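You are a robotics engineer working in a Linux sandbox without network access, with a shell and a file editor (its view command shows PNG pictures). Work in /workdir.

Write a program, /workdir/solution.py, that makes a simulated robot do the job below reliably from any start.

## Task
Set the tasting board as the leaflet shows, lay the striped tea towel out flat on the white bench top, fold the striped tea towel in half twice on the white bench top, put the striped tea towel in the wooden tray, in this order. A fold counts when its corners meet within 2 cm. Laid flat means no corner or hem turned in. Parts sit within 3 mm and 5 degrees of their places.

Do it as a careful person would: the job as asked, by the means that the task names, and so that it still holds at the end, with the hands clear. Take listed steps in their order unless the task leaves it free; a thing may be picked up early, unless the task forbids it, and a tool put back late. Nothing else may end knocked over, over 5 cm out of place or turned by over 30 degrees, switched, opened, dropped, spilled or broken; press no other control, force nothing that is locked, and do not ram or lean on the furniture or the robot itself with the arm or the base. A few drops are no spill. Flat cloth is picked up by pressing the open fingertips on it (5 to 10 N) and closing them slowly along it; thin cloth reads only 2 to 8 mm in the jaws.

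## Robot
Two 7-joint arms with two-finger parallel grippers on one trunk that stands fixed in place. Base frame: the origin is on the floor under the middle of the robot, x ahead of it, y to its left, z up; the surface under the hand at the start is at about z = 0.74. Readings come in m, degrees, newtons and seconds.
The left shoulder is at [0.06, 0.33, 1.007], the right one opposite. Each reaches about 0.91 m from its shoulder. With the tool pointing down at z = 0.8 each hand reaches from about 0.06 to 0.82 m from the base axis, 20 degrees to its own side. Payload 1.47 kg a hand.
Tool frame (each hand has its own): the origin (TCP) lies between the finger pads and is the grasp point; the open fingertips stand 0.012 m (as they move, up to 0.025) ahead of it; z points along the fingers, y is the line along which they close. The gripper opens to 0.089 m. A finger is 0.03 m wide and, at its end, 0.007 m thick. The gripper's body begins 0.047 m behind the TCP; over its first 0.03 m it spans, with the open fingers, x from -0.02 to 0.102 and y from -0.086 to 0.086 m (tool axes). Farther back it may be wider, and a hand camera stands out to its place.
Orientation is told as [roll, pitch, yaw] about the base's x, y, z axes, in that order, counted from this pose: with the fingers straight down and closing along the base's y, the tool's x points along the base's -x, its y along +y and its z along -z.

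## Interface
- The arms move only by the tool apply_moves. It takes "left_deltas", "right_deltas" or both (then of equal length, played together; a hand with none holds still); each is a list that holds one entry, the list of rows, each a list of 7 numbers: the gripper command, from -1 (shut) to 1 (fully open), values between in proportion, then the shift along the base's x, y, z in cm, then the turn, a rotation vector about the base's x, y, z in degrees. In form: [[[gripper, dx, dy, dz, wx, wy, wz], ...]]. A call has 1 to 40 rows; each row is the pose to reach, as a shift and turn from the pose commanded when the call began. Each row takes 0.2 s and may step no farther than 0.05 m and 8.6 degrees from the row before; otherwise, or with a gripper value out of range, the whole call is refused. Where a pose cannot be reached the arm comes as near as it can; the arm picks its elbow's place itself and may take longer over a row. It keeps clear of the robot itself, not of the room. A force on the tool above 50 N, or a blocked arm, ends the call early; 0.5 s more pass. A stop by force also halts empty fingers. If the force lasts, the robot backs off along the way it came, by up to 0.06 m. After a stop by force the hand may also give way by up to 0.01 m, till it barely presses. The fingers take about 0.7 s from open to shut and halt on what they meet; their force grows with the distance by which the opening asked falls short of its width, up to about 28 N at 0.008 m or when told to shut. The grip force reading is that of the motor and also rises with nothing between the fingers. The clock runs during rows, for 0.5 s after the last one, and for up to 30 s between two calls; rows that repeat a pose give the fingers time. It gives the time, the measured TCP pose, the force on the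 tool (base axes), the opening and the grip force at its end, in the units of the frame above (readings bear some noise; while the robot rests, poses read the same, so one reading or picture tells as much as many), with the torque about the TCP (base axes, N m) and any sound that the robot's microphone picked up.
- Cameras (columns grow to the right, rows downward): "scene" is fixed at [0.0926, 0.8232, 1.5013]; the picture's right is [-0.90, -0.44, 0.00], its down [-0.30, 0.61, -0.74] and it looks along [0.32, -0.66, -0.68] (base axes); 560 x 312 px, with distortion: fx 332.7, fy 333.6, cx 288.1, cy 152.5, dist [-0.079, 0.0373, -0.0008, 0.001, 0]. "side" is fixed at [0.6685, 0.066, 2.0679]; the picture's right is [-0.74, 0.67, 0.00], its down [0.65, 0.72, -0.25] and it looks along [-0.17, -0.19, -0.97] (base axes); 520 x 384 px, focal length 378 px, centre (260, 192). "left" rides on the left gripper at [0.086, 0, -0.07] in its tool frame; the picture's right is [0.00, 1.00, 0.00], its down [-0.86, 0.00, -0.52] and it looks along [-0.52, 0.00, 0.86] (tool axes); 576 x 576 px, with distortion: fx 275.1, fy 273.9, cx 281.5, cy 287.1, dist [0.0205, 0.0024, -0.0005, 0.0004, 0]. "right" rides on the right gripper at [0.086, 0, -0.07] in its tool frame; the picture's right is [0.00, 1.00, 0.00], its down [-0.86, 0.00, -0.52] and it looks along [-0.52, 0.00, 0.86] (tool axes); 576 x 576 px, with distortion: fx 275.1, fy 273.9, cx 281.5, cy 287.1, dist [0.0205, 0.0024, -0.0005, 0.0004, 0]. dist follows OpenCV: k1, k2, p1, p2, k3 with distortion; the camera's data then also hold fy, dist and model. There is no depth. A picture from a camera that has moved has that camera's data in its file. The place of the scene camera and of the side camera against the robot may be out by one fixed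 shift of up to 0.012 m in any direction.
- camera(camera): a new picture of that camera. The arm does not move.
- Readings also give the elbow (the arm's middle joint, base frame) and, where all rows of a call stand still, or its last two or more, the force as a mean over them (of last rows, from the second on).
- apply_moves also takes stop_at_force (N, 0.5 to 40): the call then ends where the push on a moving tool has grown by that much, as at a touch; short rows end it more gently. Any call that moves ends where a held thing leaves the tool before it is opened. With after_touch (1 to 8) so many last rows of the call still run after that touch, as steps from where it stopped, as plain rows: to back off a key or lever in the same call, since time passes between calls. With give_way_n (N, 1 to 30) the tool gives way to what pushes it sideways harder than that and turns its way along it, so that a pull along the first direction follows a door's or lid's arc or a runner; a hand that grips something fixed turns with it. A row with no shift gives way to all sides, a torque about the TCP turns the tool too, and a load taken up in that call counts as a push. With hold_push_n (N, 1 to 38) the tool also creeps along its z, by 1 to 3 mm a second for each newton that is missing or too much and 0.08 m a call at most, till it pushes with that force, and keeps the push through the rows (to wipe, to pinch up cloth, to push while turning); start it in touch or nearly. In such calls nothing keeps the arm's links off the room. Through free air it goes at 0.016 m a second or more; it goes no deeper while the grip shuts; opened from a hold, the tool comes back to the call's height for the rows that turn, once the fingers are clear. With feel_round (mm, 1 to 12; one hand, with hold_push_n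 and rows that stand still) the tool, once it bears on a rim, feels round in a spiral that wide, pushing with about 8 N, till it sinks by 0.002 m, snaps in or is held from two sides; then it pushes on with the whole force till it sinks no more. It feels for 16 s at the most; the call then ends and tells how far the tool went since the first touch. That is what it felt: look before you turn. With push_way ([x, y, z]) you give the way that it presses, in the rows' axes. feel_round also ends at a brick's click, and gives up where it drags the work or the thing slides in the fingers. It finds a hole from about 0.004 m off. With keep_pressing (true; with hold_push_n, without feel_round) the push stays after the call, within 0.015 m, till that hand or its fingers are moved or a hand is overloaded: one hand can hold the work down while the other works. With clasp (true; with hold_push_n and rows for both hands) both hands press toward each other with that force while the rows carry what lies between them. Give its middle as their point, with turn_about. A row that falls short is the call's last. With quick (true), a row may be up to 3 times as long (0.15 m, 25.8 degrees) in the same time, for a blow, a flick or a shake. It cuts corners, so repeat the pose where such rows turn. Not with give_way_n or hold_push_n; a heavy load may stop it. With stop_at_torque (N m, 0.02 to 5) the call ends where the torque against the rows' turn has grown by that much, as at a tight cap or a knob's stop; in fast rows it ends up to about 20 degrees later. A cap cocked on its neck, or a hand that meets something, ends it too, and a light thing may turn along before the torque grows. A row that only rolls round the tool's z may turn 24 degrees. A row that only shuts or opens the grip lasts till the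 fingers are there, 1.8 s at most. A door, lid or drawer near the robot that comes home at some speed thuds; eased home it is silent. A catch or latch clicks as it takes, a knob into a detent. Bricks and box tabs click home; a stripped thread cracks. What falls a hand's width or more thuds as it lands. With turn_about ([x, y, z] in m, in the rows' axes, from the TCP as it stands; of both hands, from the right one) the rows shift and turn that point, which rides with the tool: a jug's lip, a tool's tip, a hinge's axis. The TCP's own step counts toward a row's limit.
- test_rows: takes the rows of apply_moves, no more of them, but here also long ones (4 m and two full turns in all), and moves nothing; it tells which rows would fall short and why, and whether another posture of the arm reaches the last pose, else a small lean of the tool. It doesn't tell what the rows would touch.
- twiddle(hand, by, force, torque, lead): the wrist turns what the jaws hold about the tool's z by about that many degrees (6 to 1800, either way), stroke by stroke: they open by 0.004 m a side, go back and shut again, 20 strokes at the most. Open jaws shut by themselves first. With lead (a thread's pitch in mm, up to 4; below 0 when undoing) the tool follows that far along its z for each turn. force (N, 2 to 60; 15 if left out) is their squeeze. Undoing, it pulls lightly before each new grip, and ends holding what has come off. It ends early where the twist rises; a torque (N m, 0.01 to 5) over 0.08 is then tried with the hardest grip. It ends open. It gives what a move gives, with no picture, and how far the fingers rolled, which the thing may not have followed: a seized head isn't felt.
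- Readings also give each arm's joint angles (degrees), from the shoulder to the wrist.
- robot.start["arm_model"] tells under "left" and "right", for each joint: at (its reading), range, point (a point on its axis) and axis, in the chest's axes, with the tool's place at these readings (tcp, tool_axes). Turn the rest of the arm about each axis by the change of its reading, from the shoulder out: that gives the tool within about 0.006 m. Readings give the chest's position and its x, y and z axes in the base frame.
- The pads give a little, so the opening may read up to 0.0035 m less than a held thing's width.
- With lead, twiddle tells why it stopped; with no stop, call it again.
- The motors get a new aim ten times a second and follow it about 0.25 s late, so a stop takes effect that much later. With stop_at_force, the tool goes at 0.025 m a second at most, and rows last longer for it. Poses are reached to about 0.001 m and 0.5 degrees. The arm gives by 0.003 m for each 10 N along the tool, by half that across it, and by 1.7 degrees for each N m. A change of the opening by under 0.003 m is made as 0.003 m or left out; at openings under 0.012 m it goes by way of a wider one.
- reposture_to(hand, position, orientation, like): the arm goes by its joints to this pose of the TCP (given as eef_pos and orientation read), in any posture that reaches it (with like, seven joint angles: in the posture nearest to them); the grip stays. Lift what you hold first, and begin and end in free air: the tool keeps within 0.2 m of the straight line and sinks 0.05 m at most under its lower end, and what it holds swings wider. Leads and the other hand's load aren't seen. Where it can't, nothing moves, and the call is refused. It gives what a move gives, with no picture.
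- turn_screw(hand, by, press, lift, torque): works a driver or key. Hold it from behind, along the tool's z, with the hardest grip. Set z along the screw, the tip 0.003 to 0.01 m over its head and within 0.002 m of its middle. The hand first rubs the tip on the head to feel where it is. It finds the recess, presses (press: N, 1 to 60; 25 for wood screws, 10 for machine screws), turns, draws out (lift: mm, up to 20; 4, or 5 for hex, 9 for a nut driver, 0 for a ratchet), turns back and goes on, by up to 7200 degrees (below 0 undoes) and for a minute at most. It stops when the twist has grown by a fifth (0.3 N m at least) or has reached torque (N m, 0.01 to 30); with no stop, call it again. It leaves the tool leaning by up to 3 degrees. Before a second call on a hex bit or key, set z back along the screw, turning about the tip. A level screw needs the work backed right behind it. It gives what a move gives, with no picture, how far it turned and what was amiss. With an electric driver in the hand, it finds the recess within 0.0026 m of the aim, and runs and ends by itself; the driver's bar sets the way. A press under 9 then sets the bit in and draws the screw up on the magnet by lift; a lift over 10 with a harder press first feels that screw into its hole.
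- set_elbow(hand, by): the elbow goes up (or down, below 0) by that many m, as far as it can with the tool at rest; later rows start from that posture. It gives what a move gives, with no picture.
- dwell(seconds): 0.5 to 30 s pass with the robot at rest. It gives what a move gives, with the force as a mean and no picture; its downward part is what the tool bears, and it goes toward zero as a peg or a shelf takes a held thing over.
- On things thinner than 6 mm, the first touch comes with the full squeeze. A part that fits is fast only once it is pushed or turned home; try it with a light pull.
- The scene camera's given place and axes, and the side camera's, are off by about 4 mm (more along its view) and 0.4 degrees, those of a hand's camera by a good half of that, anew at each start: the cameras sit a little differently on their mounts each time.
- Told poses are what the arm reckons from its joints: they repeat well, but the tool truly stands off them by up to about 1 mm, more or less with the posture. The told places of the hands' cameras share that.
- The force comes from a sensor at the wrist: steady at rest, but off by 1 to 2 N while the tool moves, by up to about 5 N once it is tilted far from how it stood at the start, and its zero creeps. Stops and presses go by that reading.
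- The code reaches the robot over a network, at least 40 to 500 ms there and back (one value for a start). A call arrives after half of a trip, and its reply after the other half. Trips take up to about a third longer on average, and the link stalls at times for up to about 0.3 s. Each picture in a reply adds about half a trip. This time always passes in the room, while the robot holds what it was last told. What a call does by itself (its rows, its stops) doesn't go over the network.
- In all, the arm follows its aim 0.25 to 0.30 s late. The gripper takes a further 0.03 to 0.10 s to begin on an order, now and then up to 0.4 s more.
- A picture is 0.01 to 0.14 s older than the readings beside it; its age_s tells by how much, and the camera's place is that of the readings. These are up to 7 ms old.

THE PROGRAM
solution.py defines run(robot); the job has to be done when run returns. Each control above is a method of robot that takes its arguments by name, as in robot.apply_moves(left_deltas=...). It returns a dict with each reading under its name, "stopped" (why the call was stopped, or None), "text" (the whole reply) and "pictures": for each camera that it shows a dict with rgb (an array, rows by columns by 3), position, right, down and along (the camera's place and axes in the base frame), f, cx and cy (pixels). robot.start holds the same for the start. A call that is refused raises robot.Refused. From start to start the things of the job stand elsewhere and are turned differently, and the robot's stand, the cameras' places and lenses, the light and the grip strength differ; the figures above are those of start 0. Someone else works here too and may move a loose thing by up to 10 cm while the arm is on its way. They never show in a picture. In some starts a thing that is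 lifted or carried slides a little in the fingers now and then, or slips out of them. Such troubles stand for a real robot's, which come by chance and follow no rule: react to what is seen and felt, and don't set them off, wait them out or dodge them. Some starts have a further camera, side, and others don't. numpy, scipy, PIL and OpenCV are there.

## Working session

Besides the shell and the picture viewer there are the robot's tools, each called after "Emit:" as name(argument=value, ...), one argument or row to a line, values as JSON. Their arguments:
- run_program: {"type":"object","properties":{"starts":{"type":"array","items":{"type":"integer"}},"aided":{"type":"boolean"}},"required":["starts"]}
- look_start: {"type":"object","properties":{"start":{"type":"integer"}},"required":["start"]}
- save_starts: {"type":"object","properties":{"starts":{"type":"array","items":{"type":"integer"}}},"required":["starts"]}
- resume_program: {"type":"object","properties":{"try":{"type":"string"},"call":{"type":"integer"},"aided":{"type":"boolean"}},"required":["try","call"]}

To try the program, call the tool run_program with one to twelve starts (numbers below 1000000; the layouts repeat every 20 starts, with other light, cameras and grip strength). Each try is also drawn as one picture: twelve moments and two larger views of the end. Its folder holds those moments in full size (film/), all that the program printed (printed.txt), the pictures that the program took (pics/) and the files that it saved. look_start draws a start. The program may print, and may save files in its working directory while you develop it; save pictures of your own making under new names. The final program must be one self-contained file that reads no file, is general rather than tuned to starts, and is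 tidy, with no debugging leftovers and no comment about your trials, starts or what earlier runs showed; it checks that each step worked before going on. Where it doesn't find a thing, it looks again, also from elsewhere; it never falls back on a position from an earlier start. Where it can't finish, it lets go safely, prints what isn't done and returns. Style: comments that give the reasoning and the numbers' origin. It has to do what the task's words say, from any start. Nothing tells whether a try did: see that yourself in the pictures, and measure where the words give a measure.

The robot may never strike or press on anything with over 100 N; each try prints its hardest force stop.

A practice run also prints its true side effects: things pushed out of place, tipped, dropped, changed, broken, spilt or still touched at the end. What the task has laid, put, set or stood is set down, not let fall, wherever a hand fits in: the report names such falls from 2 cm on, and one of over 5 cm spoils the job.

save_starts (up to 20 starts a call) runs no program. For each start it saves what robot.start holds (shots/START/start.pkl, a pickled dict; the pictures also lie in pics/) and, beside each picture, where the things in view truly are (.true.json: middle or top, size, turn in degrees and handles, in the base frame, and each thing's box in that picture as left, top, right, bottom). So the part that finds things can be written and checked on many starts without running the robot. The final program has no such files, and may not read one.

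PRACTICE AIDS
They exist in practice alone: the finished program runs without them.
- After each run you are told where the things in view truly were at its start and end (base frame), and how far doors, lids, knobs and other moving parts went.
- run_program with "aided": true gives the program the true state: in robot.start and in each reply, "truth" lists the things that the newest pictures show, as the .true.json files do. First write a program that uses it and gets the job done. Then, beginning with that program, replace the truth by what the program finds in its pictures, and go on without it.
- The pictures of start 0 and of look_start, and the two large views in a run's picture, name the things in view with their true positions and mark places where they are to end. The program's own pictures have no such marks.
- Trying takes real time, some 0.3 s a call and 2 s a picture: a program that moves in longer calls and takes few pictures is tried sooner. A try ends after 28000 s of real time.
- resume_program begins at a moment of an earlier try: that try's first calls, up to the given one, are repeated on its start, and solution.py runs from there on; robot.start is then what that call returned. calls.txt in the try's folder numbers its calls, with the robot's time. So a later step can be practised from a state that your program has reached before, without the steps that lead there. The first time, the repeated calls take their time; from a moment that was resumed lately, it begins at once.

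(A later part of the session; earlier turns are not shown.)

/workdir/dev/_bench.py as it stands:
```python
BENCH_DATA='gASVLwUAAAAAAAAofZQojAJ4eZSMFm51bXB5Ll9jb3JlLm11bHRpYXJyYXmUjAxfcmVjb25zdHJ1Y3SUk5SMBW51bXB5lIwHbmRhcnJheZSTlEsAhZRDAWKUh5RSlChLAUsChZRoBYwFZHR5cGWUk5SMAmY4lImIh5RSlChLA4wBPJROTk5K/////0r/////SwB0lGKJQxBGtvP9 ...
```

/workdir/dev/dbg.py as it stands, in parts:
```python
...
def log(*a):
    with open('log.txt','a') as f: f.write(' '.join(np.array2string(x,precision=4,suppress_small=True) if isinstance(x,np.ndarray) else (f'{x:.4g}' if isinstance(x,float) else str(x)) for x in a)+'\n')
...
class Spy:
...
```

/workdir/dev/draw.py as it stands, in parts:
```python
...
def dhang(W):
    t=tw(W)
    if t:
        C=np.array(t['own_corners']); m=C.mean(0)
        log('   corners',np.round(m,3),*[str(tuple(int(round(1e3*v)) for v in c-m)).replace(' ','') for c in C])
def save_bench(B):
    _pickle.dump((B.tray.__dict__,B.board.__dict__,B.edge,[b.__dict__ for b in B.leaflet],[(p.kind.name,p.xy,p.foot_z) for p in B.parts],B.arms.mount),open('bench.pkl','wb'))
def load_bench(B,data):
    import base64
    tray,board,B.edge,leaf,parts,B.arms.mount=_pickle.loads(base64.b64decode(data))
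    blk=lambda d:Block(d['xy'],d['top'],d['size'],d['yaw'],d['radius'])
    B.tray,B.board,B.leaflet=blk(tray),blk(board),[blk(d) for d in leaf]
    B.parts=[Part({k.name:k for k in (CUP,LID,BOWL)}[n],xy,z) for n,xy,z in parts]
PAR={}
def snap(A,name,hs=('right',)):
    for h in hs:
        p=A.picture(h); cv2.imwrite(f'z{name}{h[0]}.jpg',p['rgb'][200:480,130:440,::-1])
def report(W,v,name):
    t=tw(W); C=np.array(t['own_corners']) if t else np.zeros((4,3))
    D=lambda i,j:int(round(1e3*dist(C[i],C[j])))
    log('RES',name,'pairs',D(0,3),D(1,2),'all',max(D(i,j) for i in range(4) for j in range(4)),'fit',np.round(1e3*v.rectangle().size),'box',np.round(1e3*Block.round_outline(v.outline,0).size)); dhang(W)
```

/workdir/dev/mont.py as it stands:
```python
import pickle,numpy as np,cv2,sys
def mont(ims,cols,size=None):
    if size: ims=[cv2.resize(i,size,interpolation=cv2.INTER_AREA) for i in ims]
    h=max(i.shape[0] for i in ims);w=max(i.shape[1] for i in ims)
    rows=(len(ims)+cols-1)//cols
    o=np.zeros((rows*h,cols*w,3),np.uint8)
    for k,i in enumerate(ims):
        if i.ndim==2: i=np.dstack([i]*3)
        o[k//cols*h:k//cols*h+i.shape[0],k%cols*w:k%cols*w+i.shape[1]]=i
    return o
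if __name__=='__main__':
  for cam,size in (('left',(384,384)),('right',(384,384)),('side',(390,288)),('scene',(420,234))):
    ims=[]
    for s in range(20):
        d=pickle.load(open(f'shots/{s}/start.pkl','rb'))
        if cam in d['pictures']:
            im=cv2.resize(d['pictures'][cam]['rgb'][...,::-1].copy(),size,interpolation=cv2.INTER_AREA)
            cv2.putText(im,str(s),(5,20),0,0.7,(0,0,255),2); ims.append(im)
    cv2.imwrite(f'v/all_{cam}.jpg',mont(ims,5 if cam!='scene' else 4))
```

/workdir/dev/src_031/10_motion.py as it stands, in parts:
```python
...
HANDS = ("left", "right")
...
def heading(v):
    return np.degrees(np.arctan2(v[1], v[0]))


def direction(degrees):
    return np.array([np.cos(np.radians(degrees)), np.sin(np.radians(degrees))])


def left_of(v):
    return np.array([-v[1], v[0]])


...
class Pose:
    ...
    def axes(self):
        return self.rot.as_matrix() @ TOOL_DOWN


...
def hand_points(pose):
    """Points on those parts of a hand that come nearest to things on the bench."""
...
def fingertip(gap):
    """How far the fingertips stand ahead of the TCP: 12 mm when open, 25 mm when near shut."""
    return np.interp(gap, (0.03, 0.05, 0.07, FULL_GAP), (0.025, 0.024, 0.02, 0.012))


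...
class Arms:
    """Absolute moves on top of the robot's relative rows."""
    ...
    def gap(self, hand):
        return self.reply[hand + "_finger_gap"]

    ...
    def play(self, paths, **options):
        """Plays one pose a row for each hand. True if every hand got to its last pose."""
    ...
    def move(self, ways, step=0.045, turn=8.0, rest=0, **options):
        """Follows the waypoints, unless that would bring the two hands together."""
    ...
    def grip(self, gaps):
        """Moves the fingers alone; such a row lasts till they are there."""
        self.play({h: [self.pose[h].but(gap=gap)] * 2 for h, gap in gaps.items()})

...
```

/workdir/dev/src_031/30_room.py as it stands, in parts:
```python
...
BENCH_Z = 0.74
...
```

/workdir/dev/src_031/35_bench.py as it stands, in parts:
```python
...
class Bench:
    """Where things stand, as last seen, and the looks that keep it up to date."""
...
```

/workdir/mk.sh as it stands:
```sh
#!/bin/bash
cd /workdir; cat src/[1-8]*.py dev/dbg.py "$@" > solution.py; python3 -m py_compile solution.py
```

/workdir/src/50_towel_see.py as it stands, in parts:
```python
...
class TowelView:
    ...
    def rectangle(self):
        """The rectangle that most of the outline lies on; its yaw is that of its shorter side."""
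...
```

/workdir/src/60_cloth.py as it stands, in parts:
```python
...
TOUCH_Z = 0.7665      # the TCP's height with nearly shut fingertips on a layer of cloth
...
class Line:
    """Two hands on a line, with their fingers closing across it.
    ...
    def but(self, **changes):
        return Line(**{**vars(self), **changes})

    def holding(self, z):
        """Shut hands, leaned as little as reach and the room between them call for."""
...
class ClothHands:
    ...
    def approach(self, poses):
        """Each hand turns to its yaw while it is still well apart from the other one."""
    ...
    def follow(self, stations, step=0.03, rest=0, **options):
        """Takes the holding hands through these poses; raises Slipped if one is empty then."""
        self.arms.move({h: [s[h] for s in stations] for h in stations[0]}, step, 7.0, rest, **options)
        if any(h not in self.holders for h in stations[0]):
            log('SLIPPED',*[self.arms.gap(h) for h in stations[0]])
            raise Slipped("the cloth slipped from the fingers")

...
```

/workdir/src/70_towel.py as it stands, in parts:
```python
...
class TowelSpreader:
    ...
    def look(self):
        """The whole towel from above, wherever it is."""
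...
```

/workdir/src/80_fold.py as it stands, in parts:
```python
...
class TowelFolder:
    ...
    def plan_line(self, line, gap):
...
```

```bash
cd /workdir && cat src/70_towel.py && cat src/50_towel_see.py
```

```text
# ---------------------------------------------------------------------------- laying the towel out

# A pinch raises a pleat. At a corner it is made this far in from the edge that it runs along
# and from the other one, so that both fingertips bear fully on the cloth.
FROM_ALONG, FROM_ACROSS = 0.028, 0.019

# The hand's yaw against the hands' line at which the cloth is not twisted, when they hold a
# diagonal and when they hold a short hem; at_corner: it has pinched a corner that lay open.
Grip = namedtuple("Grip", "flip hem_flip at_corner")


class TowelSpreader:
    def __init__(self, bench):
        self.bench, self.arms, self.hands = bench, bench.arms, ClothHands(bench)
        # The towel has room only with its length along x, in the lane between tray and board.
        # Places on the bench count from the lane's near right corner.
        self.origin = np.array([bench.edge + 0.018, bench.tray.corners[:, 1].max()])
        width = bench.board.corners[:, 1].min() - self.origin[1]
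        self.middle = min(width / 2, 0.185)
        self.lane = self.origin + (TOWEL_LENGTH / 2, self.middle)
        self.grips = {}   # of the hands that hold, in the order of taking hold

    def see(self, hand, middle, z=1.14, yaw=180):
        if self.arms.elbow_is_out(hand):
            self.hands.park(hand)
        pic = self.bench.look_at(hand, middle - 0.03 * direction(yaw), z, yaw)
        return TowelView(Plan(pic, BENCH_Z + 0.002, middle, 0.4))

    def look(self):
        """The whole towel from above, wherever it is."""
        self.bench.rise(HANDS)
        self.hands.park("left")
        middle, z, view = self.lane, 1.14, None
        for aside in ((-0.1, 0.25), (0.0, -0.3), (-0.15, 0.0), (0.0, 0.0)):
            seen = self.see("right", middle, z)
            view = seen if seen.found else view
            if seen.found and seen.whole:
                break
            middle, z = seen.centre if seen.found else self.lane + aside, 1.17
        if view is None:
            raise Failed("the towel was not found")
        dlook(self,view)
        return view

    def spread_out(self):
        """Lays the towel flat, and gives the view that shows it so."""
        for _ in range(PAR.get('rounds',12)):
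            view = self.look()
            faults = self.faults(view)
            log('faults',faults)
            if faults is not None and faults.max() < PAR.get('flat',0.009):
                return view
            if self.arms.reply['clock']>PAR['tmax']: break
            try:
                if not any(self.lay_from(*hem) for hem in self.short_hems(view, faults is not None)):
                    self.unfurl(view)
            except Failed as e:
                log('EXC',e)
            self.put_down()
        raise Failed("the towel does not lie flat")

    def faults(self, view):
        """How far the near corners, the far ones and the hems are drawn in; None if it isn't spread."""
        shape = view.rectangle()
        if view.area < 0.8 * TOWEL_LENGTH * TOWEL_WIDTH or abs(shape.axes[1, 0]) < 0.85:
            return None
        short = np.maximum((TOWEL_WIDTH, TOWEL_LENGTH) - shape.size, 0.0)
        corners = shape.corners
        hems = view.gap_to(np.linspace(corners, np.roll(corners, 1, 0), 9)[1:-1].reshape(-1, 2))
        corners = view.gap_to(corners[np.argsort(corners[:, 0])])
        return np.array([corners[:2].max(), corners[2:].max(), hems.max(), *short])

    def short_hems(self, view, spread):
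        """The hems that can be taken: left corner, right corner and the way the towel runs from them."""
        hems = []
        if spread:
            shape = view.rectangle()
            side = shape.axes[1] * np.sign(shape.axes[1, 0])
            corners = sorted(sorted(shape.corners, key=lambda c: c[0])[:2], key=lambda c: -c[1])
            for k, hem in enumerate((-left_of(side), left_of(side))):
                # A corner that is turned in is taken where the cloth now ends.
                tip = view.outline[np.argmin((view.outline - corners[k]) @ (side + hem))]
                corners[k] = corners[k] if dist(tip, corners[k]) < 0.006 else tip
            hems.append((*corners, side))
        tips = [t for t in view.tips() if t.is_open]
        return hems + [(a.xy, b.xy, unit(a.side + b.side)) for a in tips for b in tips
                       if a.xy[1] > b.xy[1] and a.ends_hem_at(b.xy, 0.27) and b.ends_hem_at(a.xy, 0.27)]

    def lay_from(self, left, right, side):
        """Takes a hem by its corners and lays the towel out. False if they are out of reach."""
        way = left_of(side) * np.sign(left_of(side) @ (left - right))
        spots = {"left": left - FROM_ACROSS * way, "right": right + FROM_ACROSS * way}
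        poses = self.hands.plan({h: self.hands.pinch_choices(h, xy + FROM_ALONG * side, [heading(way), heading(-way)])
                                 for h, xy in spots.items()})
        if poses:
            log('HEM'); dwhich(self,left,right)
            self.hands.pinch(poses)
            flips = {h: 180.0 * (abs(wrap(p.yaw - heading(way))) > 90) for h, p in poses.items()}
            self.lay_out(self.lift(Line.through(poses, flips)))
        return bool(poses)

    def unfurl(self, view):
        """Goes hand over hand from corner to corner, and lays the towel down from a short hem.

        What hangs lowest from any spot is a corner, and from a corner it is the opposite one.
        Held by that diagonal and laid down, the towel shows its other two corners.
        """
        self.take_first(view)
        for count in range(4):
            if not self.trail(*self.grips):
                return
            line = self.draw_taut({h: g.flip for h, g in self.grips.items()})
            if line.span > 0.385:
                break
            older, newer = self.grips
            worse = newer if count == 0 and self.grips[older].at_corner else older
            self.hands.follow([line.but(middle=self.lane, span=min(line.span, 0.2)).holding(HANG_Z + 0.03)], 0.04)
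            self.let_go(worse)
        else:
            return
        if self.lay_diagonal(line):
            flips = {h: g.hem_flip if PAR['turn'] else g.flip for h, g in self.grips.items()}
            line = self.draw_taut(flips)
            if line.span < 0.29:
                self.lay_out(line) if PAR['first']=='out' and self.grips['left'].at_corner else self.lay_away(line)

    def let_go(self, hand):
        self.hands.release([hand])
        del self.grips[hand]

    def take(self, hand, tip, toward, depth=0.022):
        """Pinches a tip, with the pleat pointing toward where the other hand is to hold.

        Of the two triangles that hang from a diagonal, the one beside a pleat curls up. The
        left one is wanted, so at a corner the left hand pleats along the long edge and the
        right hand along the hem. False if the hand cannot get at the tip.
        """
        spot, turns = tip.xy + depth * tip.inward, (0, 20, -20, 40, -40)
        if tip.is_open:
            toward, across = (tip.side, tip.hem) if hand == "left" else (tip.hem, tip.side)
            spot, turns = tip.xy + FROM_ALONG * across + FROM_ACROSS * toward, (0, 10, -10)
        sense = 1 if hand == "right" else -1
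        along = heading(sense * toward)
        hem = heading(sense * tip.hem) if tip.is_open else along
        first = along if abs(wrap(along - hem - 45)) < 90 else along + 180
        yaws = [first + flip + turn for flip in (0, 180) for turn in turns]
        poses = self.hands.plan({hand: self.hands.pinch_choices(hand, spot, yaws)})
        if poses:
            log('take',hand[0],round(100*tip.match),'yaw',round(poses[hand].yaw)); dwhich(self,tip.xy)
            self.hands.pinch(poses)
            flip = 180.0 * (abs(wrap(poses[hand].yaw - along)) > 90)
            # With its camera toward the chest, the hand would have no room at the bench's edge.
            hem_flip = max(wrap(along + flip - hem - 45) + 45, -30.0)
            self.grips[hand] = Grip(flip, hem_flip, tip.is_open)
        return bool(poses)

    def take_first(self, view):
        """Takes the likeliest corner, with the left hand if it reaches: that one is to keep it."""
        self.grips = {}
        tips = sorted(view.tips(), key=lambda t: -t.match - t.is_open - 1.5 * dist(t.xy, view.centre))
        for tip in tips + [Tip(view.centre, direction(0), 0.0)]:
            for hand in HANDS:
                if self.hands.pinch_choices(hand, tip.xy + 0.02 * tip.inward, range(0, 360, 30)):
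                    self.hands.park(OTHER[hand])
                    # Of a heap, the fingers should get no more than the outermost fold.
                    if self.take(hand, tip, tip.inward, depth=0.012):
                        return
        raise Failed("the hands cannot get at the towel")

    def trail(self, hand):
        """Hangs the towel from this hand and draws it out; True once the other hand has its end."""
        # The longest free stretch of the bench runs from behind the tray to before the board.
        start, end = self.origin + {"left": [(0.28, 0.12), (0.03, 0.48)], "right": [(0.11, 0.29), (0.42, -0.04)]}[hand]
        pose, other = self.arms.pose[hand], OTHER[hand]
        stations = [{hand: in_reach(hand, pose.but(z=max(pose.z, 0.95)))}]
        for t, z in ((0.0, 1.27), (0.12, 1.21), (0.85, 0.9), (1.0, 0.83)):
            xy = start + t * (end - start)
            stations.append({hand: in_reach(hand, Pose(xy, z, within_turn(hand, xy, 125.0 + self.grips[hand].flip), gap=0.0))})
        self.hands.park(other)
        self.hands.follow(stations[:2], step=0.04, rest=4)
        self.hands.follow(stations[2:], step=0.04)
        view = self.see(other, start + 0.2 * (end - start))
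        log('trail',hand[0]); dlook(self,view)
        tips = [t for t in view.tips() if dist(t.xy, end) > 0.14] if view.found else []
        tips.sort(key=lambda t: -dist(t.xy, end) - 0.05 * t.match)
        return any(self.take(other, tip, end - tip.xy) for tip in tips[:3])

    def lift(self, line):
        """Lifts the towel with both hands till it hangs free over the lane. Gives their line."""
        held = line.but(middle=self.origin + (0.1, self.middle), heading=90.0, span=max(line.span, 0.18))
        halfway = line.but(middle=(line.middle + held.middle) / 2, heading=(line.heading + 90.0) / 2)
        self.hands.follow([self.hands.raised(HANDS, 0.04)], step=0.02)
        self.hands.follow([halfway.holding(1.03), held.holding(HANG_Z)], step=0.035, rest=2)
        return held

    def draw_taut(self, flips):
        """Lifts the towel and parts the hands till they feel it pull. Gives their line."""
        line = Line.through(self.arms.pose, flips)
        line = self.lift(line.but(span=line.span - 0.01))
        self.hands.follow([line.but(span=0.49).holding(HANG_Z)], step=0.003, stop_at_force=2.5)
        log('span',Line.through(self.arms.pose,flips).span,*[h[0]+str(int(flips[h]))+'uc'[int(g.at_corner)] for h,g in self.grips.items()])
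        return line.but(span=Line.through(self.arms.pose, flips).span - 0.003)

    def lay(self, line, y, track):
        """Lays the hanging towel down. track: the hands' x in the lane and height over the bench."""
        stations = [self.hands.clear(line.but(middle=self.origin + (x, y)).holding(TOUCH_Z + up)) for x, up in track]
        self.hands.follow(stations[:1], step=0.03, rest=4)
        self.hands.follow(stations[1:])

    def lay_diagonal(self, line):
        """Lays down the two triangles, 0.235 deep, that hang from a diagonal.

        True once the right hand has the tip of the left one; else both hands have let go.
        """
        # The right hand stops above the tray, so that the left tip stays clear of the board.
        self.lay(line, 0.16, [(0.33, 0.26), (0.25, 0.2), (0.06, 0.035)])
        self.let_go("right")
        view = self.see("right", self.origin + (0.2, 0.17))
        dlook(self,view)
        held = self.arms.pose["left"].xy
        for tip in view.tips() if view.found else []:
            tip.is_open = tip.match > 0.6 and tip.ends_hem_at(held, 0.22)
            if tip.is_open and self.take("right", tip, tip.hem):
                return True
        self.arms.move(self.hands.clear({"left": in_reach("left", self.arms.pose["left"].but(z=TOUCH_Z + 0.01))}))
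        self.let_go("left")
        return False

    def lay_away(self, line):
        """Draws the free hem up over the bench's edge, which smooths it; it stays within reach."""
        start = max(-0.045, 0.19 - self.origin[0])
        self.lay(line, self.middle - 0.015, [(start, 0.415), (start, 0.345), (0.108, 0.255), (0.338, 0.035), (0.378, 0.008)])
        self.hands.release(HANDS, 0.03)

    def lay_out(self, line):
        """Lays the towel down from a short hem, the free hem first and at the far end.

        Let go on the bench, the held hem would stay pleated. So it is let go beyond the
        bench's edge, where it falls straight, and the towel is then drawn back on.
        """
        self.lay(line, self.middle, [(0.43, 0.385), (0.32, 0.325), (0.03, 0.04), (-0.035, 0.02)])
        self.hands.release(HANDS)
        self.draw_on(self.look())

    def draw_on(self, view):
        """Draws the towel by its far hem till all of it lies on the bench."""
        shape = view.rectangle()
        far = sorted(sorted(shape.corners, key=lambda c: -c[0])[:2], key=lambda c: -c[1])
        shift = np.array([self.origin[0] + TOWEL_LENGTH + 0.002 - np.mean(far, 0)[0], 0.0])
        insets = np.arange(0.045, 0.2, 0.015)
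        poses = {h: self.hands.sliding_pose(h, corner + np.outer(insets, unit(shape.xy - corner)), shift)
                 for h, corner in zip(HANDS, far)}
        if not all(poses.values()) or room_between(*poses.values()) < 0.015:
            poses = {"right": self.hands.sliding_pose("right", np.mean(far, 0) - np.outer(insets - 0.02, (1, 0)), shift)}
        log('slide',shift[0],len(poses))
        if all(poses.values()):
            self.hands.slide(poses, shift)

    def put_down(self):
        """Lowers what the hands still hold over the lane and lets go."""
        holders = self.hands.holders
        if len(holders) == 2:
            self.arms.grip({holders.pop(): 0.045})
        for hand in holders:
            self.bench.rise([OTHER[hand]])
            self.hands.park(OTHER[hand])
            pose = self.arms.pose[hand]
            xy = np.clip(pose.xy, self.lane - (0.1, 0.05), self.lane + (0.1, 0.05))
            self.arms.move({hand: [in_reach(hand, Pose(xy, z, within_turn(hand, xy, pose.yaw), gap=0.0))
                                   for z in (max(pose.z, 0.87), 0.79)]}, step=0.03)
            self.hands.release([hand])


# ---------------------------------------------------------------------------- seeing the towel

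# The towel, measured lying flat: the stripes run along its length; each edge band is blue.
TOWEL_LENGTH, TOWEL_WIDTH = 0.395, 0.294
STRIPE_PERIOD, WHITE_STRIPE, EDGE_BANDS = 0.038, 0.0125, (0.026, 0.016)


class Tip:
    """A point that sticks out of the towel's outline.

    match is near 1 where the stripes round it are those of a corner lying open; side and
    hem are then the ways in which the long edge and the short one run from it.
    """

    def __init__(self, xy, inward, match, side=None, hem=None):
        self.xy, self.inward, self.match, self.side, self.hem = xy, inward, match, side, hem
        self.is_open = match > 0.75

    def ends_hem_at(self, xy, least):
        """Whether this corner's short hem runs to that place, and is at least so long."""
        return least < dist(self.xy, xy) < 0.31 and self.hem @ unit(xy - self.xy) > 0.9


class TowelView:
    """The towel's blue stripes and outline in a plan of the bench."""

    def __init__(self, plan):
        self.plan = plan
        colour = plan.colour
        # Lit folds still have twice as much blue as red; the bluest shadows have 1.3 times.
        blue = (colour[..., 2] > 1.6 * colour[..., 0]) & (colour[..., 2] > 0.25) & plan.seen
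        blue = plan.opened(blue, 0.003)
        blobs = plan.outlines(plan.closed(blue, 0.031))   # bridges the white stripes
        self.found = bool(blobs) and area_of(blobs[0]) > 0.002
        if self.found:
            self.outline = blobs[0]
            self.mask = plan.filled(self.outline)
            self.blue = blue & self.mask
            self.area = area_of(self.outline)
            self.centre = plan.xy[self.mask].mean(0)
            self.whole = plan.shows_all(self.outline)

    def rectangle(self):
        """The rectangle that most of the outline lies on; its yaw is that of its shorter side."""
        def block(p):
            return Block(p[:2], BENCH_Z, p[2:4], np.degrees(p[4]))

        first = Block.round_outline(self.outline, BENCH_Z)
        fit = least_squares(lambda p: block(p).beside(self.outline) / 0.0015,
                            [*first.xy, *(first.size - 0.002), np.radians(first.yaw)],
                            x_scale=0.002, loss="cauchy")
        return block(fit.x)

    def gap_to(self, places):
        """How far each place is from the outline."""
        return np.linalg.norm(self.outline - np.asarray(places)[:, None], axis=2).min(1)

    def tips(self):
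        """The outline's convex points, each tried against the pattern of a corner."""
        line, reach = self.outline, int(0.024 / self.plan.cell)
        chord = (np.roll(line, reach, 0) + np.roll(line, -reach, 0)) / 2
        jut = np.linalg.norm(chord - line, axis=1) * self.plan.sample(self.mask, chord)
        tips = []
        for i in np.argsort(-jut):
            if jut[i] < 0.0075:
                break
            if all(dist(line[i], t.xy) > 0.022 for t in tips):
                tips.append(self._as_corner(line[i], unit(chord[i] - line[i])))
        return tips

    def _as_corner(self, xy, inward):
        # A patch of 45 by 62 mm from the corner on takes in the edge band, the first white
        # stripe and part of the next blue one; a 10 mm margin round it has to be bare bench.
        u, v = (a.ravel() for a in np.meshgrid(np.arange(-0.0085, 0.045, 0.003),
                                               np.arange(-0.0085, 0.062, 0.003)))
        shifts = np.stack(np.meshgrid(*[np.arange(-0.004, 0.0041, 0.002)] * 2), -1).reshape(-1, 2)
        best = Tip(xy, inward, 0.0)
        for band in EDGE_BANDS:
            inside = (u > 0) & (v > 0)
            stripe = inside & ((v < band) | ((v - band) % STRIPE_PERIOD > WHITE_STRIPE))
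            parts = (stripe, inside & ~stripe, (u < 0) & (v > 0), v < 0)
            for side in (1, -1):
                for turn in np.arange(-28.0, 29.0, 4.0):
                    along = direction(heading(inward) - 45 * side + turn)
                    across = side * left_of(along)
                    patch = np.outer(u, along) + np.outer(v, across)
                    right = self.plan.sample(self.blue, xy + shifts[:, None] + patch) == stripe
                    score = np.prod([right[:, part].mean(1) for part in parts], axis=0)
                    k = np.argmax(score)
                    if score[k] > best.match:
                        best = Tip(xy + shifts[k], unit(along + across), score[k], along, across)
        return best if best.match > 0.5 else Tip(xy, inward, best.match)
```

```bash
cd /workdir && cat src/35_bench.py && cat dev/dbg.py dev/draw.py dev/f2.py && cat dev/tl.sh dev/ts.sh dev/rs.sh dev/bb.sh dev/fa.py
```

```text
class Part:
    def __init__(self, kind, xy, foot_z):
        self.kind, self.xy, self.foot_z = kind, xy, foot_z

    @property
    def block(self):
        return Block(self.xy, self.foot_z + self.kind.height, radius=0.0295)


class Bench:
    """Where things stand, as last seen, and the looks that keep it up to date."""

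    def __init__(self, arms):
        self.arms = arms
        self.tray = self.board = self.edge = self.leaflet = None
        self.parts = []

    def blocks(self, without=None):
        known = [self.tray, self.board, *(self.leaflet or [])]
        return [b for b in known if b] + [p.block for p in self.parts if p is not without]

    def clearance(self, points, without=None):
        return min([b.clearance(points) for b in self.blocks(without)], default=1.0)

    def rise(self, hands, z=CLEAR_Z):
        """Lifts these hands straight up, if they are lower than z."""
        low = {h: in_reach(h, self.arms.pose[h].but(z=z)) for h in hands
               if self.arms.pose[h].z < z - 0.005}
        if low:
            self.arms.move(low)

    def travel(self, poses, rest=0):
        """Takes empty hands to these poses, over everything that stands on the bench."""
        self.rise(poses)
        for z in np.arange(CLEAR_Z, 1.09, 0.035):
            ways = {h: [in_reach(h, p.but(z=max(p.z, z))) for p in (self.arms.pose[h], goal)]
                    for h, goal in poses.items()}
            if all(self.clearance(hand_points(a.toward(b, t))) > 0.01
                   for a, b in ways.values() for t in np.linspace(0.1, 0.9, 9)):
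                break
        self.arms.move({h: way + [in_reach(h, poses[h])] for h, way in ways.items()}, rest=rest)

    def look_at(self, hand, xy, z, yaw):
        """A picture with xy some 12 degrees off straight down, mid-way in the free field."""
        ahead = CAMERA_OUT - 0.21 * (z + CAMERA_UP - BENCH_Z)
        self.travel({hand: Pose(xy + ahead * direction(yaw), z, yaw)}, rest=2)
        return self.arms.picture(hand)

    def survey(self):
        # Both cameras turn inward: that is the short way round from the start, at a height
        # above the leaflet.
        self.arms.move({h: in_reach(h, p.but(z=1.08, gap=FULL_GAP)) for h, p in self.arms.pose.items()})
        self.travel({"left": Pose((0.43, 0.12), 1.08, 90), "right": Pose((0.43, -0.42), 1.08, 270)}, 2)
        self.find_tray(self.arms.picture("right"))
        for count, pic in enumerate(self.left_views()):
            if count and self.board and self.edge and self.leaflet and self.all_parts_seen():
                break
        if not (self.board and self.edge):
            raise Failed("the board or the bench's edge was not found")
        # With no leaflet in sight, nothing behind the board counts as free.
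        self.leaflet = self.leaflet or [Block(self.board.xy + (0.29, 0.0), 1.0, (0.3, 0.6))]

    def left_views(self):
        """Pictures of the left part of the bench from ever new places, each taken in."""
        for xy, z, yaw in (((0.43, 0.12), 1.08, 90), ((0.43, 0.36), 1.08, 90), ((0.55, 0.25), 1.06, 30),
                           ((0.42, -0.05), 1.04, 90), ((0.35, 0.2), 1.0, 180), ((0.35, 0.42), 1.0, 180),
                           ((0.58, 0.4), 1.03, 180), ((0.56, 0.12), 1.03, 180)):
            self.travel({"left": Pose(xy, z, yaw)}, rest=2)
            pic = self.arms.picture("left")
            self.board = find_board(pic) or self.board
            self.edge = self.edge or find_front_edge(pic, self.tray)
            if self.board:
                self.leaflet = self.leaflet or find_leaflet(pic, self.board)
            if self.leaflet:
                self.note_parts(pic)
            yield pic

    def find_tray(self, pic):
        for y in (-0.55, -0.35, -0.6, -0.45):
            tray, whole = find_tray(pic)
            if whole:
                self.tray = tray
                return
            pic = self.look_at("right", tray.xy if tray else np.array([0.45, y]), 1.08,
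                               self.arms.pose["right"].yaw)
        raise Failed("the tray was not found")

    def note_parts(self, pic, centre=None, reach=0.45):
        """Takes in the loose parts that this picture shows."""
        for kind in (BOWL, CUP, LID):
            for xy in find_rings(pic, kind, BENCH_Z, centre, reach):
                # The leaflet has prints of all parts: whatever is seen through it is not there.
                sight = np.linspace(pic["position"], (*xy, BENCH_Z + kind.rim), 30)
                if self.board.beside(xy) > 0.01 and all(b.clearance(sight) > 0 for b in self.leaflet):
                    self.note(Part(kind, xy, BENCH_Z))

    def note(self, part):
        """A part replaces whatever was thought to stand in its place."""
        self.parts = [p for p in self.parts
                      if dist(p.xy, part.xy) > 0.04 or p.foot_z + 0.03 < part.foot_z] + [part]

    def all_parts_seen(self):
        kinds = [p.kind for p in self.parts]
        return CUP in kinds and LID in kinds and kinds.count(BOWL) >= 3

# ---------------- development only ----------------
import time as _time, pickle as _pickle
_T0=_time.time(); _LOG=[]; _N=[0]
def log(*a):
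    with open('log.txt','a') as f: f.write(' '.join(np.array2string(x,precision=4,suppress_small=True) if isinstance(x,np.ndarray) else (f'{x:.4g}' if isinstance(x,float) else str(x)) for x in a)+'\n')
def truth(r,name): return [t for t in (r.get('truth') or []) if t['name']==name]
class Spy:
    def __init__(s,robot):
        s.r=robot; s.start=robot.start; s.Refused=robot.Refused; s.n=0; s.truth=robot.start.get('truth')
        if 'left_eef_pos' not in s.start: s.start={**s.start,**s.dwell(seconds=0.5)}
    def __getattr__(s,name):
        f=getattr(s.r,name)
        def g(**kw):
            r=f(**kw); s.n+=1
            if r.get('truth'): s.truth=r['truth']
            if name=='camera':
                c=kw['camera']; p=r['pictures'][c]
                _pickle.dump({'pic':{k:v for k,v in p.items() if k!='rgb'},'truth':r.get('truth'),'r':{k:v for k,v in r.items() if k not in('pictures','truth','text')}},open(f'c{s.n:03d}_{c}.pkl','wb'))
                log(f'  #{s.n} camera {c}')
            elif name=='test_rows':
                if 'fall short' in r['text']: log(f'  #{s.n} test',r['text'][:260])
            else:
                hs=[h for h in HANDS if h+'_deltas' in kw] or ([kw['hand']] if 'hand' in kw else [])
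                extra=[l for l in r['text'].split('\n') if not l.startswith(('clock','left_','right_','chest','left joints','right joints'))]
                o={k:v for k,v in kw.items() if 'deltas' not in k}
                t=truth(r,'striped tea towel')
                log(f"  #{s.n} {r['clock']:.1f}s/{_time.time()-_T0:.0f} {name[:5]}",o or '',*[f"{h[0]} n{len(kw.get(h+'_deltas',[[]])[0])} {r[h+'_eef_pos']} {r[h+'_orientation']} F{r.get(h+'_mean force') or r[h+'_force']} g{r[h+'_finger_gap']}/{r[h+'_gripper_force']} J{[int(j) for j in r[h+'_joint angles']]}" for h in hs],*[e[:230] for e in extra], ('\n        T '+str(t[0]['own_corners'])+' '+str(t[0]['lies_open'])+' '+str(t[0]['top_z'])) if t and globals().get('LOGT') else '')
            return r
        return g
TN={'brewing cup':'brewing cup','lid':'china lid','bowl':'tasting bowl'}
def near(A,kind,xy):
    T=[t for t in A.robot.truth or [] if t['name']==TN[kind.name]]
    if T:
        t=min(T,key=lambda t:dist(t['centre'][:2],xy)); log('      true',np.array(t['centre'][:2])-xy,'foot',t['foot_top_z'][0],'tilt',t['tilt'])
def tlog(S):
    for t in S.truth or []:
        if t['name'] in('tasting board','brewing cup','china lid','tasting bowl'): log('   true',t['name'],t['centre'],t.get('yaw'),t.get('tilt'),t.get('foot_top_z'))
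def draw_view(V,tips=(),C=None,extra=(),txt=''):
    P=V.plan; o=np.clip(P.colour*190,0,255).astype(np.uint8)[...,::-1].copy(); o[~P.seen]//=2
    o=np.ascontiguousarray(o[::-1,::-1]); H,W=o.shape[:2]
    px=lambda q:(int(W-1-(q[1]-P.low[1])/P.cell),int(H-1-(q[0]-P.low[0])/P.cell))
    for t in tips:
        cv2.line(o,px(t.xy),px(t.xy+0.015*t.inward),(0,255,0),2); cv2.putText(o,f'{100*t.match:.0f}',px(t.xy-0.022*t.inward+[-.006,.012]),0,0.6,(0,110,0) if not t.is_open else (200,0,200),2)
    if C is not None:
        for k,c in enumerate(C): cv2.circle(o,px(c),4,(0,0,255),-1); cv2.putText(o,str(k),px(c),0,0.7,(0,0,255),2)
    for q in extra: cv2.circle(o,px(q),10,(255,255,255),2)
    o=o[130:-130,70:-70].copy(); cv2.putText(o,txt,(3,o.shape[0]-8),0,0.8,(0,0,255),2)
    return o
def tw(W):
    t=truth({'truth':W.arms.robot.truth},'striped tea towel'); return t[0] if t else None
def tsum(W):
    t=tw(W)
    if not t: return ''
    C=np.array(t['own_corners']); S=[dist(C[i,:2],C[j,:2]) for i,j in ((0,1),(2,3),(1,2),(3,0),(0,2),(1,3))]
    return f"open {t['lies_open']} top {t['top_z']} d{[int(round(1e3*x)) for x in S]} z{[int(round(1e3*z-740)) for z in C[:,2]]}".replace(', ',' ')
_K=[0]
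def dlook(W,V):
    if not V.found: return log("LOOK nothing")
    _K[0]+=1; t=tw(W)
    cv2.imwrite(f'o{_K[0]:02d}.jpg',draw_view(V,V.tips() if V.found and V.area<0.1 else (),t and t['own_corners'],txt=str(t and t['lies_open'])))
    log('LOOK',_K[0],'call',W.arms.robot.n,tsum(W),'area',V.area,'' if V.whole else 'NOT WHOLE')
def dwhich(W,*spots):
    t=tw(W)
    if t:
        C=np.array(t['own_corners'])[:,:2]
        log('   is',*[f'c{np.argmin(np.linalg.norm(C-s,axis=1))}@{1e3*np.linalg.norm(C-s,axis=1).min():.0f}' for s in spots])
def dcorners(W,corners):
    t=tw(W)
    if t:
        C=np.array(t['own_corners'])[:,:2]
        log('   corner errors',*[tuple(int(round(1e3*v)) for v in c-C[np.argmin(np.linalg.norm(C-c,axis=1))]) for c in corners])
def dhang(W):
    t=tw(W)
    if t:
        C=np.array(t['own_corners']); m=C.mean(0)
        log('   corners',np.round(m,3),*[str(tuple(int(round(1e3*v)) for v in c-m)).replace(' ','') for c in C])
def save_bench(B):
    _pickle.dump((B.tray.__dict__,B.board.__dict__,B.edge,[b.__dict__ for b in B.leaflet],[(p.kind.name,p.xy,p.foot_z) for p in B.parts],B.arms.mount),open('bench.pkl','wb'))
def load_bench(B,data):
    import base64
    tray,board,B.edge,leaf,parts,B.arms.mount=_pickle.loads(base64.b64decode(data))
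    blk=lambda d:Block(d['xy'],d['top'],d['size'],d['yaw'],d['radius'])
    B.tray,B.board,B.leaflet=blk(tray),blk(board),[blk(d) for d in leaf]
    B.parts=[Part({k.name:k for k in (CUP,LID,BOWL)}[n],xy,z) for n,xy,z in parts]
PAR={}
def snap(A,name,hs=('right',)):
    for h in hs:
        p=A.picture(h); cv2.imwrite(f'z{name}{h[0]}.jpg',p['rgb'][200:480,130:440,::-1])
def report(W,v,name):
    t=tw(W); C=np.array(t['own_corners']) if t else np.zeros((4,3))
    D=lambda i,j:int(round(1e3*dist(C[i],C[j])))
    log('RES',name,'pairs',D(0,3),D(1,2),'all',max(D(i,j) for i in range(4) for j in range(4)),'fit',np.round(1e3*v.rectangle().size),'box',np.round(1e3*Block.round_outline(v.outline,0).size)); dhang(W)
def run(robot):
    S=Spy(robot); A=Arms(S); B=Bench(A)
    rng=np.random.default_rng(int(1e4*(A.pose['left'].xy.sum()+A.pose['right'].z))+2); ch=lambda *a:a[rng.integers(len(a))]
    PAR.update(rounds=12,tmax=700,flat=0.011,first=ch('out','away'),turn=ch(1,1,0),gap1=0.05,gap2=0.058,off2=0.0058,push2=7,up=ch(0.03,0.05),gapl=ch(0.058,0.07),lmode=ch('press','shut'),low=0.007,open=0.035,gap3=0.07,inside=ch(0.035,0.05),roll=ch(0,6),push3=5,high=ch(0.06,0.08),lean=ch(0,25))
    try:
        B.survey(); BoardSetter(B).run(); save_bench(B)
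        W=TowelSpreader(B); log('TOWEL call',S.n,'origin',W.origin); log('LOOK',*[f'{k}={PAR[k]}' for k in ('first','turn')])
        F=TowelFolder(W)
        v=W.spread_out(); log('FLAT',A.reply['clock'],*[f'{k}={PAR[k]}' for k in ('up','gapl','lmode','inside','roll','high','lean')])
        F.fold_first(F.measure_flat(v.centre))
        v=W.look(); report(W,v,'f1')
        way=F.fold_second(v.rectangle())
        v=W.look(); report(W,v,'f2')
        F.carry(v.rectangle(),way)
        v=W.see('right',B.tray.xy,1.05); dlook(W,v); report(W,v,'tray')
    except Exception as e:
        import traceback; log(traceback.format_exc())
#!/bin/bash
# towel-stage digest
case $1 in *_start*) G=/workdir/runs/$1;; *) G="/workdir/runs/$1*";; esac
for r in $G; do echo "--- $(basename $r)"; python3 - "$r/log.txt" <<'P'
import sys,re
t=open(sys.argv[1]).read()
t=t[t.find('TOWEL'):] if 'TOWEL' in t else t[-600:]
t=re.sub(r'\n \[',' [',t); t=re.sub(r'\[ +','[',t); t=re.sub(r' +\]',']',t)
out=''
if 'Traceback' in t:
    k=t.find('Traceback'); tb=t[k:].strip().split('\n'); t=t[:k]+'\nLOOK!! '+' | '.join(x.strip() for x in tb[-4:] if '~~' not in x and '^^' not in x)
for l in t.split('\n'):
    if l.startswith('  #'):
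        if out.count('!!')<2 and re.search('passed its limit|out of reach|blocked|fall short',l): out+='\n     !!'+re.sub(r'J\[.*?\]|stops so far.*? N|\(the readings.*','',l)[:250]+'\n    '
    elif l and not l.startswith('        T') and l!='faults None': out+=('\n' if l.startswith('LOOK') else ' ')+re.sub(' +',' ',l.strip())[:260]
print(out.strip())
P
done
#!/bin/bash
# very short digest
for r in $(ls -d /workdir/runs/$1_* | sed 's/.*start//' | sort -n); do /workdir/dev/tl.sh $1_start$r | sed -e 's/ top [0-9.]* / /; s/ area [0-9.]*//; s/call [0-9]* //; s/pinched/p/g; s/ d\[.*\] z\[[^]]*\]//; s/LOOK //; s/open //; s/ yaw [-0-9]*//g; s/NOT WHOLE/NW/; s/take //; s/trail/tr/g; s/ is / /; s/p 0.00/p/g; s/span 0./S/; s/ 125 0//; s/faults/F/; s/TOWEL origin.*//; s/^--- [0-9]*_start/#/' | cut -c1-${2:-90} | paste -sd'|' | cut -c1-${3:-900}; done
#!/bin/bash
# digest + montage of the last run
cd /workdir; R=$(ls -d runs/* | tail -1 | sed 's/runs.//; s/_start.*//'); date +%T; dev/tl.sh $R | sed 's/corners \[[^]]*\]/\n  C/g; s/ call [0-9]*//; s/ d\[[^]]*\] z\[[^]]*\] area [0-9.]*//' | grep -v "^TOWEL\|^---"; python3 dev/vw.py $R ${1:-6} ${2:-0.85} "${@:3}" 2>/dev/null
#!/bin/bash
# bb.sh RUN -> dev/_bench.py
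echo "BENCH_DATA='$(base64 -w0 /workdir/runs/$1/bench.pkl)'" > /workdir/dev/_bench.py
#!/usr/bin/env python3
"""corner tracks after RES f1, in the frame (across, along, z) mm, relative to the state at f1"""
import sys,re,glob,numpy as np
for run in sum((sorted(glob.glob('/workdir/runs/'+a+('' if 'start' in a else '_*'))) for a in sys.argv[1:]),[]):
    t=open(run+'/log.txt').read()
    if 'RES f1' not in t: continue
    t=t[t.rfind('RES f1'):]; print(run[14:]); C0=None; lab=''
    for l in t.split('\n'):
        m=re.match(r' +corners \[(.*?)\] (.*)',l)
        if not m:
            if l and not l.startswith(('  #','LOOK','   ')): lab+=' '+l[:60]
            continue
        C=1e3*np.array(m[1].split(),float)+np.array([eval(x) for x in m[2].split()])
        if C0 is None:
            C0=C; a=(C[1]+C[2]-C[0]-C[3])[:2]; a/=np.linalg.norm(a); a*=np.sign(a[0]) if abs(a[0])>abs(a[1]) else -np.sign(a[1]); R=np.array([[*a,0],[-a[1],a[0],0],[0,0,1]]).T
            X=(C-C.mean(0))@R; s=X[:,0]>0; up=np.array([C[i,2]>C[3-i,2] for i in range(4)])
            o=[np.where(m)[0][0] if m.any() else 0 for m in (s&up,s&~up,~s&~up,~s&up)]
            print('  f1     ',*[f'{X[i,0]:5.0f},{X[i,1]:3.0f}    ' for i in o],'(order: bottom..top)')
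        else:
            X=(C-C.mean(0))@R; flat=np.ptp(X[:,0])>150 and np.ptp(X[:,2])<25
            if flat: X=(C-C0)@R
            print('  ','moved ' if flat else 'rel   ',*[f'{X[i,0]:5.0f},{X[i,1]:3.0f},{X[i,2]:3.0f}' for i in o],lab)
        lab=''
```

```bash
cd /workdir && python3 dev/fa.py 037 036 035 | cut -c1-200; python3 -c "import mujoco" ; cat dev/vw.py; ls runs/037_start8
```

```text
037_start8
  f1        147,  3       148, -3      -147, -2      -148,  2     (order: bottom..top)
   moved    -26,  1, -1   -25,  3,  0    28, -1,  0    28, -1, -1  stripe l -0.0038 0.0124 -0.004 stripe r -0.0064 0.0126 -0.0065 pinched 0.0081 0.0041
   rel       29, 26,  9     3,-21,-24    -7,  5,  3   -25,-10, 11 
   rel        5, 12, 13    11,-17, -5     6,  2, -4   -22,  3, -5  lay 0 0
   rel       22, 17, 13     4,-17,-25     3,  7,  5   -29, -7,  8 
   rel       -3,  8,  4    36, -5,  0    -5, -1, -2   -28, -3, -2  lay 0 0.04
   rel       11, 14, 10    26,-11,-22    -4,  4,  4   -33, -8,  8 
   rel       -3,  7,  2    38, -5,  0    -9, -1, -2   -26, -1, -2  lay 45 0
   rel       14, 13, 11    24,-10,-24    -3,  8,  6   -35,-11,  7 
   rel       -3,  5,  4    39, -6,  0    -9,  3, -2   -27, -2, -2  lay 45 0.04
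   rel       -2,  5,  3    40, -5,  0    -9,  3, -2   -29, -3, -2  open
   rel       -3,  4,  4    40, -4,  0    -8,  3, -2   -28, -3, -2  RES f2 pairs 21 44 all 68 fit [149. 196.] box [166. 207.]
036_start8
  f1        147,  3       148, -3      -147, -2      -148,  2     (order: bottom..top)
   moved    -31, 16, -2   -18, 11,  0    23, 14, -1    23, 14,  0  p 0 7 0.0043
   moved    -11,  9, -2     2,  1,  0     8,  6, -1     6,  5,  2  undone
   moved    -35, 20, -2   -15, 12,  0    32, 23,  0    31, 23,  2  p 6 7 0.0075
   moved    -14, 12, -2     3,  1,  0    11, 13,  0    10, 13,  2  undone
   moved    -29, 19, -2   -12,  9,  0    33, 24,  0    31, 23,  2  p -6 7 0.0119
   moved    -10, 10, -2     4,  0,  0    13, 14,  0    11, 13,  3  undone
   moved    -37, 20, -2   -19, 12,  0    34, 23, -1    37, 26,  1  p 3 7 0.0041
   moved    -18, 14, -2    -2,  5,  0     7, 11, -1     9, 14,  3  undone
   moved    -32, 21, -2   -14, 13,  0    30, 23,  0    40, 28,  0  p -3 7 0.0055
   moved    -14, 13, -2     2,  2,  0     9, 13, -1    17, 18,  2  undone
   moved    -28, 21, -2   -11, 11,  0    35, 25,  0    47, 27,  9  p 0 14 0.0067
   moved    -13, 13, -2     3,  3,  0     9, 13,  0    19, 17,  9  undone
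   moved    -36, 23, -2   -17, 14,  0    31, 25,  0    42, 28, 10  p 6 14 0.0043
   moved    -22, 18, -2    -5,  9,  0     3, 13,  0    13, 18,  9  undone
   moved    -40, 27, -2   -21, 17,  0    32, 28,  0    43, 30, 10  p 0 22 0.0119
   moved    -21, 20, -2    -5, 10,  0     6, 14,  0    16, 18, 10  undone
035_start8
  f1        147,  3       148, -3      -147, -2      -148,  2     (order: bottom..top)
   moved    -20,  1,  0   -14, -2,  0    26,  1,  0    26,  1, -1  pinched 0.0119 0.0107
   rel       19, 57,  0    70,-22,-10   -50,-54,-13   -39, 19, 22 
   moved   -154,-23, -7   -82,-75, -1    41,-148,  1    63,-56, -6  lay 0 0
   rel       22, 64, -1    50,-12,-11   -41,-84,-14   -30, 32, 25 
   moved   -148,-19, -6   -84,-62,  0    59,-160,  1    75,-53, -6  lay 0 0.04
   rel       12, 62, -1    65,  3,-11   -41,-96,-14   -37, 31, 26 
   rel        4, 60,  0    82,  8,  2   -35,-84, -1   -50, 16, -1  lay 45 0
   rel       12, 65, -3    53, -0, -9   -35,-109,-13   -31, 45, 25 
   rel      -15, 59,  7    90,  3, -1   -30,-94, -3   -45, 32, -3  lay 45 0.04
   rel      -15, 58,  8    91,  3, -1   -30,-94, -3   -45, 32, -3  open
   rel      -15, 58,  7    91,  3, -1   -30,-94, -3   -45, 32, -3  RES f2 pairs 125 120 all 155 fit [175. 224.] box [191. 271.]
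#!/usr/bin/env python3
"""vw.py RUN cols scale names... -> v/a.jpg"""
import cv2,sys,glob,os,re
sys.path.insert(0,'/workdir/dev')
from mont import mont
runs=[]
for a in sys.argv[1].split(','):
    runs+=sorted(glob.glob('/workdir/runs/'+a+('' if '_start' in a else '_*')),key=lambda r:int(re.findall(r'start(\d+)',r)[0]))
cols=int(sys.argv[2]); sc=float(sys.argv[3])
ims=[]
for run in runs:
  for n in sys.argv[4:]:
    for f in sorted(glob.glob(run+'/'+n+'.png')+glob.glob(run+'/'+n+'.jpg')):
        im=cv2.resize(cv2.imread(f),None,fx=sc,fy=sc,interpolation=cv2.INTER_AREA if sc<1 else cv2.INTER_CUBIC)
        cv2.putText(im,re.findall(r'start(\d+)',run)[0]+' '+os.path.basename(f)[:-4],(3,14),0,0.5,(0,0,255),1); ims.append(im)
cv2.imwrite(os.environ.get('O','/workdir/v/a.jpg'),mont(ims,cols),[1,88])
bench.pkl
c002_right.pkl
c006_left.pkl
c007_right.pkl
c010_left.pkl
c011_right.pkl
c024_left.pkl
c025_right.pkl
c036_right.pkl
calls.txt
film
film.png
log.txt
o01.jpg
o02.jpg
pics
printed.txt
solution.py
z1l.jpg
z1r.jpg
z2l.jpg
z2r.jpg
```

```bash
cd /workdir && cat > dev/r6.py <<'E'
def tipped(line,tip,up,way,roll):
    out={}
    for h,p in line.but(middle=tip).holding(TOUCH_Z+up).items():
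        p=p.but(lean=p.lean-roll*way); p=p.but(xy=p.xy+0.025*np.sin(np.radians(roll))*way)
        out[h]=p.but(z=p.z+BENCH_Z+0.002+up-hand_points(p.but(gap=0.004))[:,2].min())
    return out
def stroke(A,hands,g0,g1,push=7,n=6):
    gs=[g0]*4+list(np.linspace(g0,g1,n+1)[1:])+[g1]*2
    A.play({h:[A.pose[h].but(gap=g,z=A.pose[h].z+fingertip(g)-fingertip(g0),xy=A.pose[h].xy+(0.0002*(k%2)*(k>3),0)) for k,g in enumerate(gs)] for h in hands},hold_push_n=push)
    log('stroke',g0,g1,*[A.gap(h) for h in hands])
def grip2(F,shape):
    A,H=F.arms,F.hands; P=PAR
    along=shape.axes[0]*np.sign(shape.axes[0,0]); g1,gm,g2=P['g']
    line=Line(shape.xy+P['off']*left_of(along),heading(along),shape.size[0]-2*P['inset'],{"left":180.0,"right":0.0})
    poses=F.plan_line(line,g1); poses={h:p.but(z=p.z+fingertip(g1)-0.025-0.007) for h,p in poses.items()}; H.approach(poses)
    stroke(A,HANDS,g1,gm); dhang(F.spreader)
    A.move({h:p.but(z=TOUCH_Z+0.009,gap=gm) for h,p in poses.items()},step=0.01)
    A.grip({h:g2 for h in HANDS})
    A.move({h:p.but(z=TOUCH_Z+0.005+fingertip(g2)-0.025,gap=g2) for h,p in poses.items()},step=0.01); snap(A,'0',HANDS); dhang(F.spreader)
    stroke(A,HANDS,g2,0.0); dhang(F.spreader); snap(A,'1',HANDS)
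    H.follow([line.holding(0.81),line.holding(0.89)],step=0.02,rest=1)
    return line
def lay2(F,line,end,way,roll0,roll,drag,L,low=0.006):
    H=F.hands
    H.follow([tipped(line,end-(L+drag+0.01)*way,L+0.025,way,roll0)],step=0.025,rest=3); log('hang',roll0); dhang(F.spreader)
    H.follow([tipped(line,end-b*way,u,way,r) for b,u,r in ((L+drag-0.02,L-0.02,roll0+0.15*(roll-roll0)),(drag+0.03,0.03,roll0+0.8*(roll-roll0)),(drag,low,roll),(0,low,roll))],step=0.02,rest=1); log('lay',roll,drag); dhang(F.spreader)
def run(robot):
    S=Spy(robot); A=Arms(S); B=Bench(A); load_bench(B,BENCH_DATA); save_bench(B); A.mount['right']=np.array([-0.001,0.0004,-0.0002,-0.0018,-0.0004,0.0004])
    rng=np.random.default_rng(); ch=lambda *a:a[rng.integers(len(a))]
    PAR.update(g=ch((0.075,0.028,0.065),(0.08,0.025,0.075),(0.07,0.03,0.06)),off=round(rng.uniform(-0.006,0.006),3),inset=0.019); log(PAR)
    try:
        W=TowelSpreader(B); log('TOWEL call',S.n,'origin',W.origin,'mid',W.middle)
        F=TowelFolder(W); H=W.hands
        v=W.look(); report(W,v,'f1'); log(PAR)
        line=grip2(F,v.rectangle()).but(heading=90.0); way=direction(180); end=W.origin+(0.24,0.19)
        g=PAR['g']; L=0.147-(g[0]-g[1]+g[2])/2
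        for k,(roll0,roll,drag) in enumerate(((0,0,0.0),(0,45,0.02),(45,45,0.02))):
            if k: H.follow([tipped(line,end-0.06*way,0.07,way,roll0/2)],step=0.025)
            lay2(F,line,end,way,roll0,roll,drag,L)
        snap(A,'2',HANDS)
        A.grip({h:0.025 for h in HANDS}); log('open'); dhang(W)
        A.move({h:[A.pose[h].but(xy=A.pose[h].xy+0.055*way,z=A.pose[h].z+0.025),A.pose[h].but(xy=A.pose[h].xy+0.06*way,z=A.pose[h].z+0.08)] for h in HANDS},step=0.015)
        A.move({h:A.pose[h].but(lean=(0,0),z=0.9,xy=A.pose[h].xy-0.05*way) for h in HANDS})
        v=W.look(); report(W,v,'f2')
    except Exception as e:
        import traceback; log(traceback.format_exc())
E
./mk.sh dev/draw.py dev/_bench.py dev/r6.py
```

```text
(no output)
```

Emit:
resume_program(
  try="032_start8",
  call=189,
  aided=true,
)

```text
start 8: the program ran to its end; ended at 593 s after 36 calls; force stops 0; side effects: none; picture: runs/038_start8/film.png
truly, at the start (base frame, m): tasting board middle [0.524, 0.118, 0.749], turned 106.0 degrees; brewing cup middle [0.497, 0.322, 0.768], turned -82.0 degrees; china lid middle [0.433, 0.419, 0.754], turned 178.0 degrees; tasting bowl middle [0.361, 0.05, 0.759], turned -70.0 degrees; tasting bowl middle [0.383, 0.283, 0.759], turned 55.0 degrees; tasting bowl middle [0.608, 0.324, 0.759], turned -44.0 degrees; striped tea towel middle [0.513, -0.127, 0.759], its own corners [[0.415, -0.148, 0.741], [0.499, -0.173, 0.741], [0.575, -0.02, 0.742], [0.468, -0.05, 0.741]], 21% lying open; white bench top top [0.646, -0.11, 0.74], turned -90.0 degrees; towel tray top [0.486, -0.47, 0.745], turned -90.0 degrees; leaflet middle [0.84, 0.258, 0.873], turned -93.0 degrees
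truly, at the end (base frame, m): tasting board middle [0.523, 0.118, 0.749], turned 106.0 degrees; brewing cup middle [0.499, 0.073, 0.779], turned -79.0 degrees; china lid middle [0.499, 0.073, 0.814], turned -180.0 degrees; tasting bowl middle [0.546, 0.162, 0.771], turned -46.0 degrees; tasting bowl middle [0.567, 0.093, 0.771], turned -178.0 degrees; tasting bowl middle [0.479, 0.142, 0.771], turned 45.0 degrees; striped tea towel middle [0.577, -0.164, 0.744], its own corners [[0.641, -0.071, 0.741], [0.643, -0.067, 0.752], [0.662, -0.078, 0.745], [0.644, -0.071, 0.743]], 27% lying open; white bench top top [0.646, -0.11, 0.74], turned -90.0 degrees; towel tray top [0.486, -0.47, 0.745], turned -90.0 degrees
```

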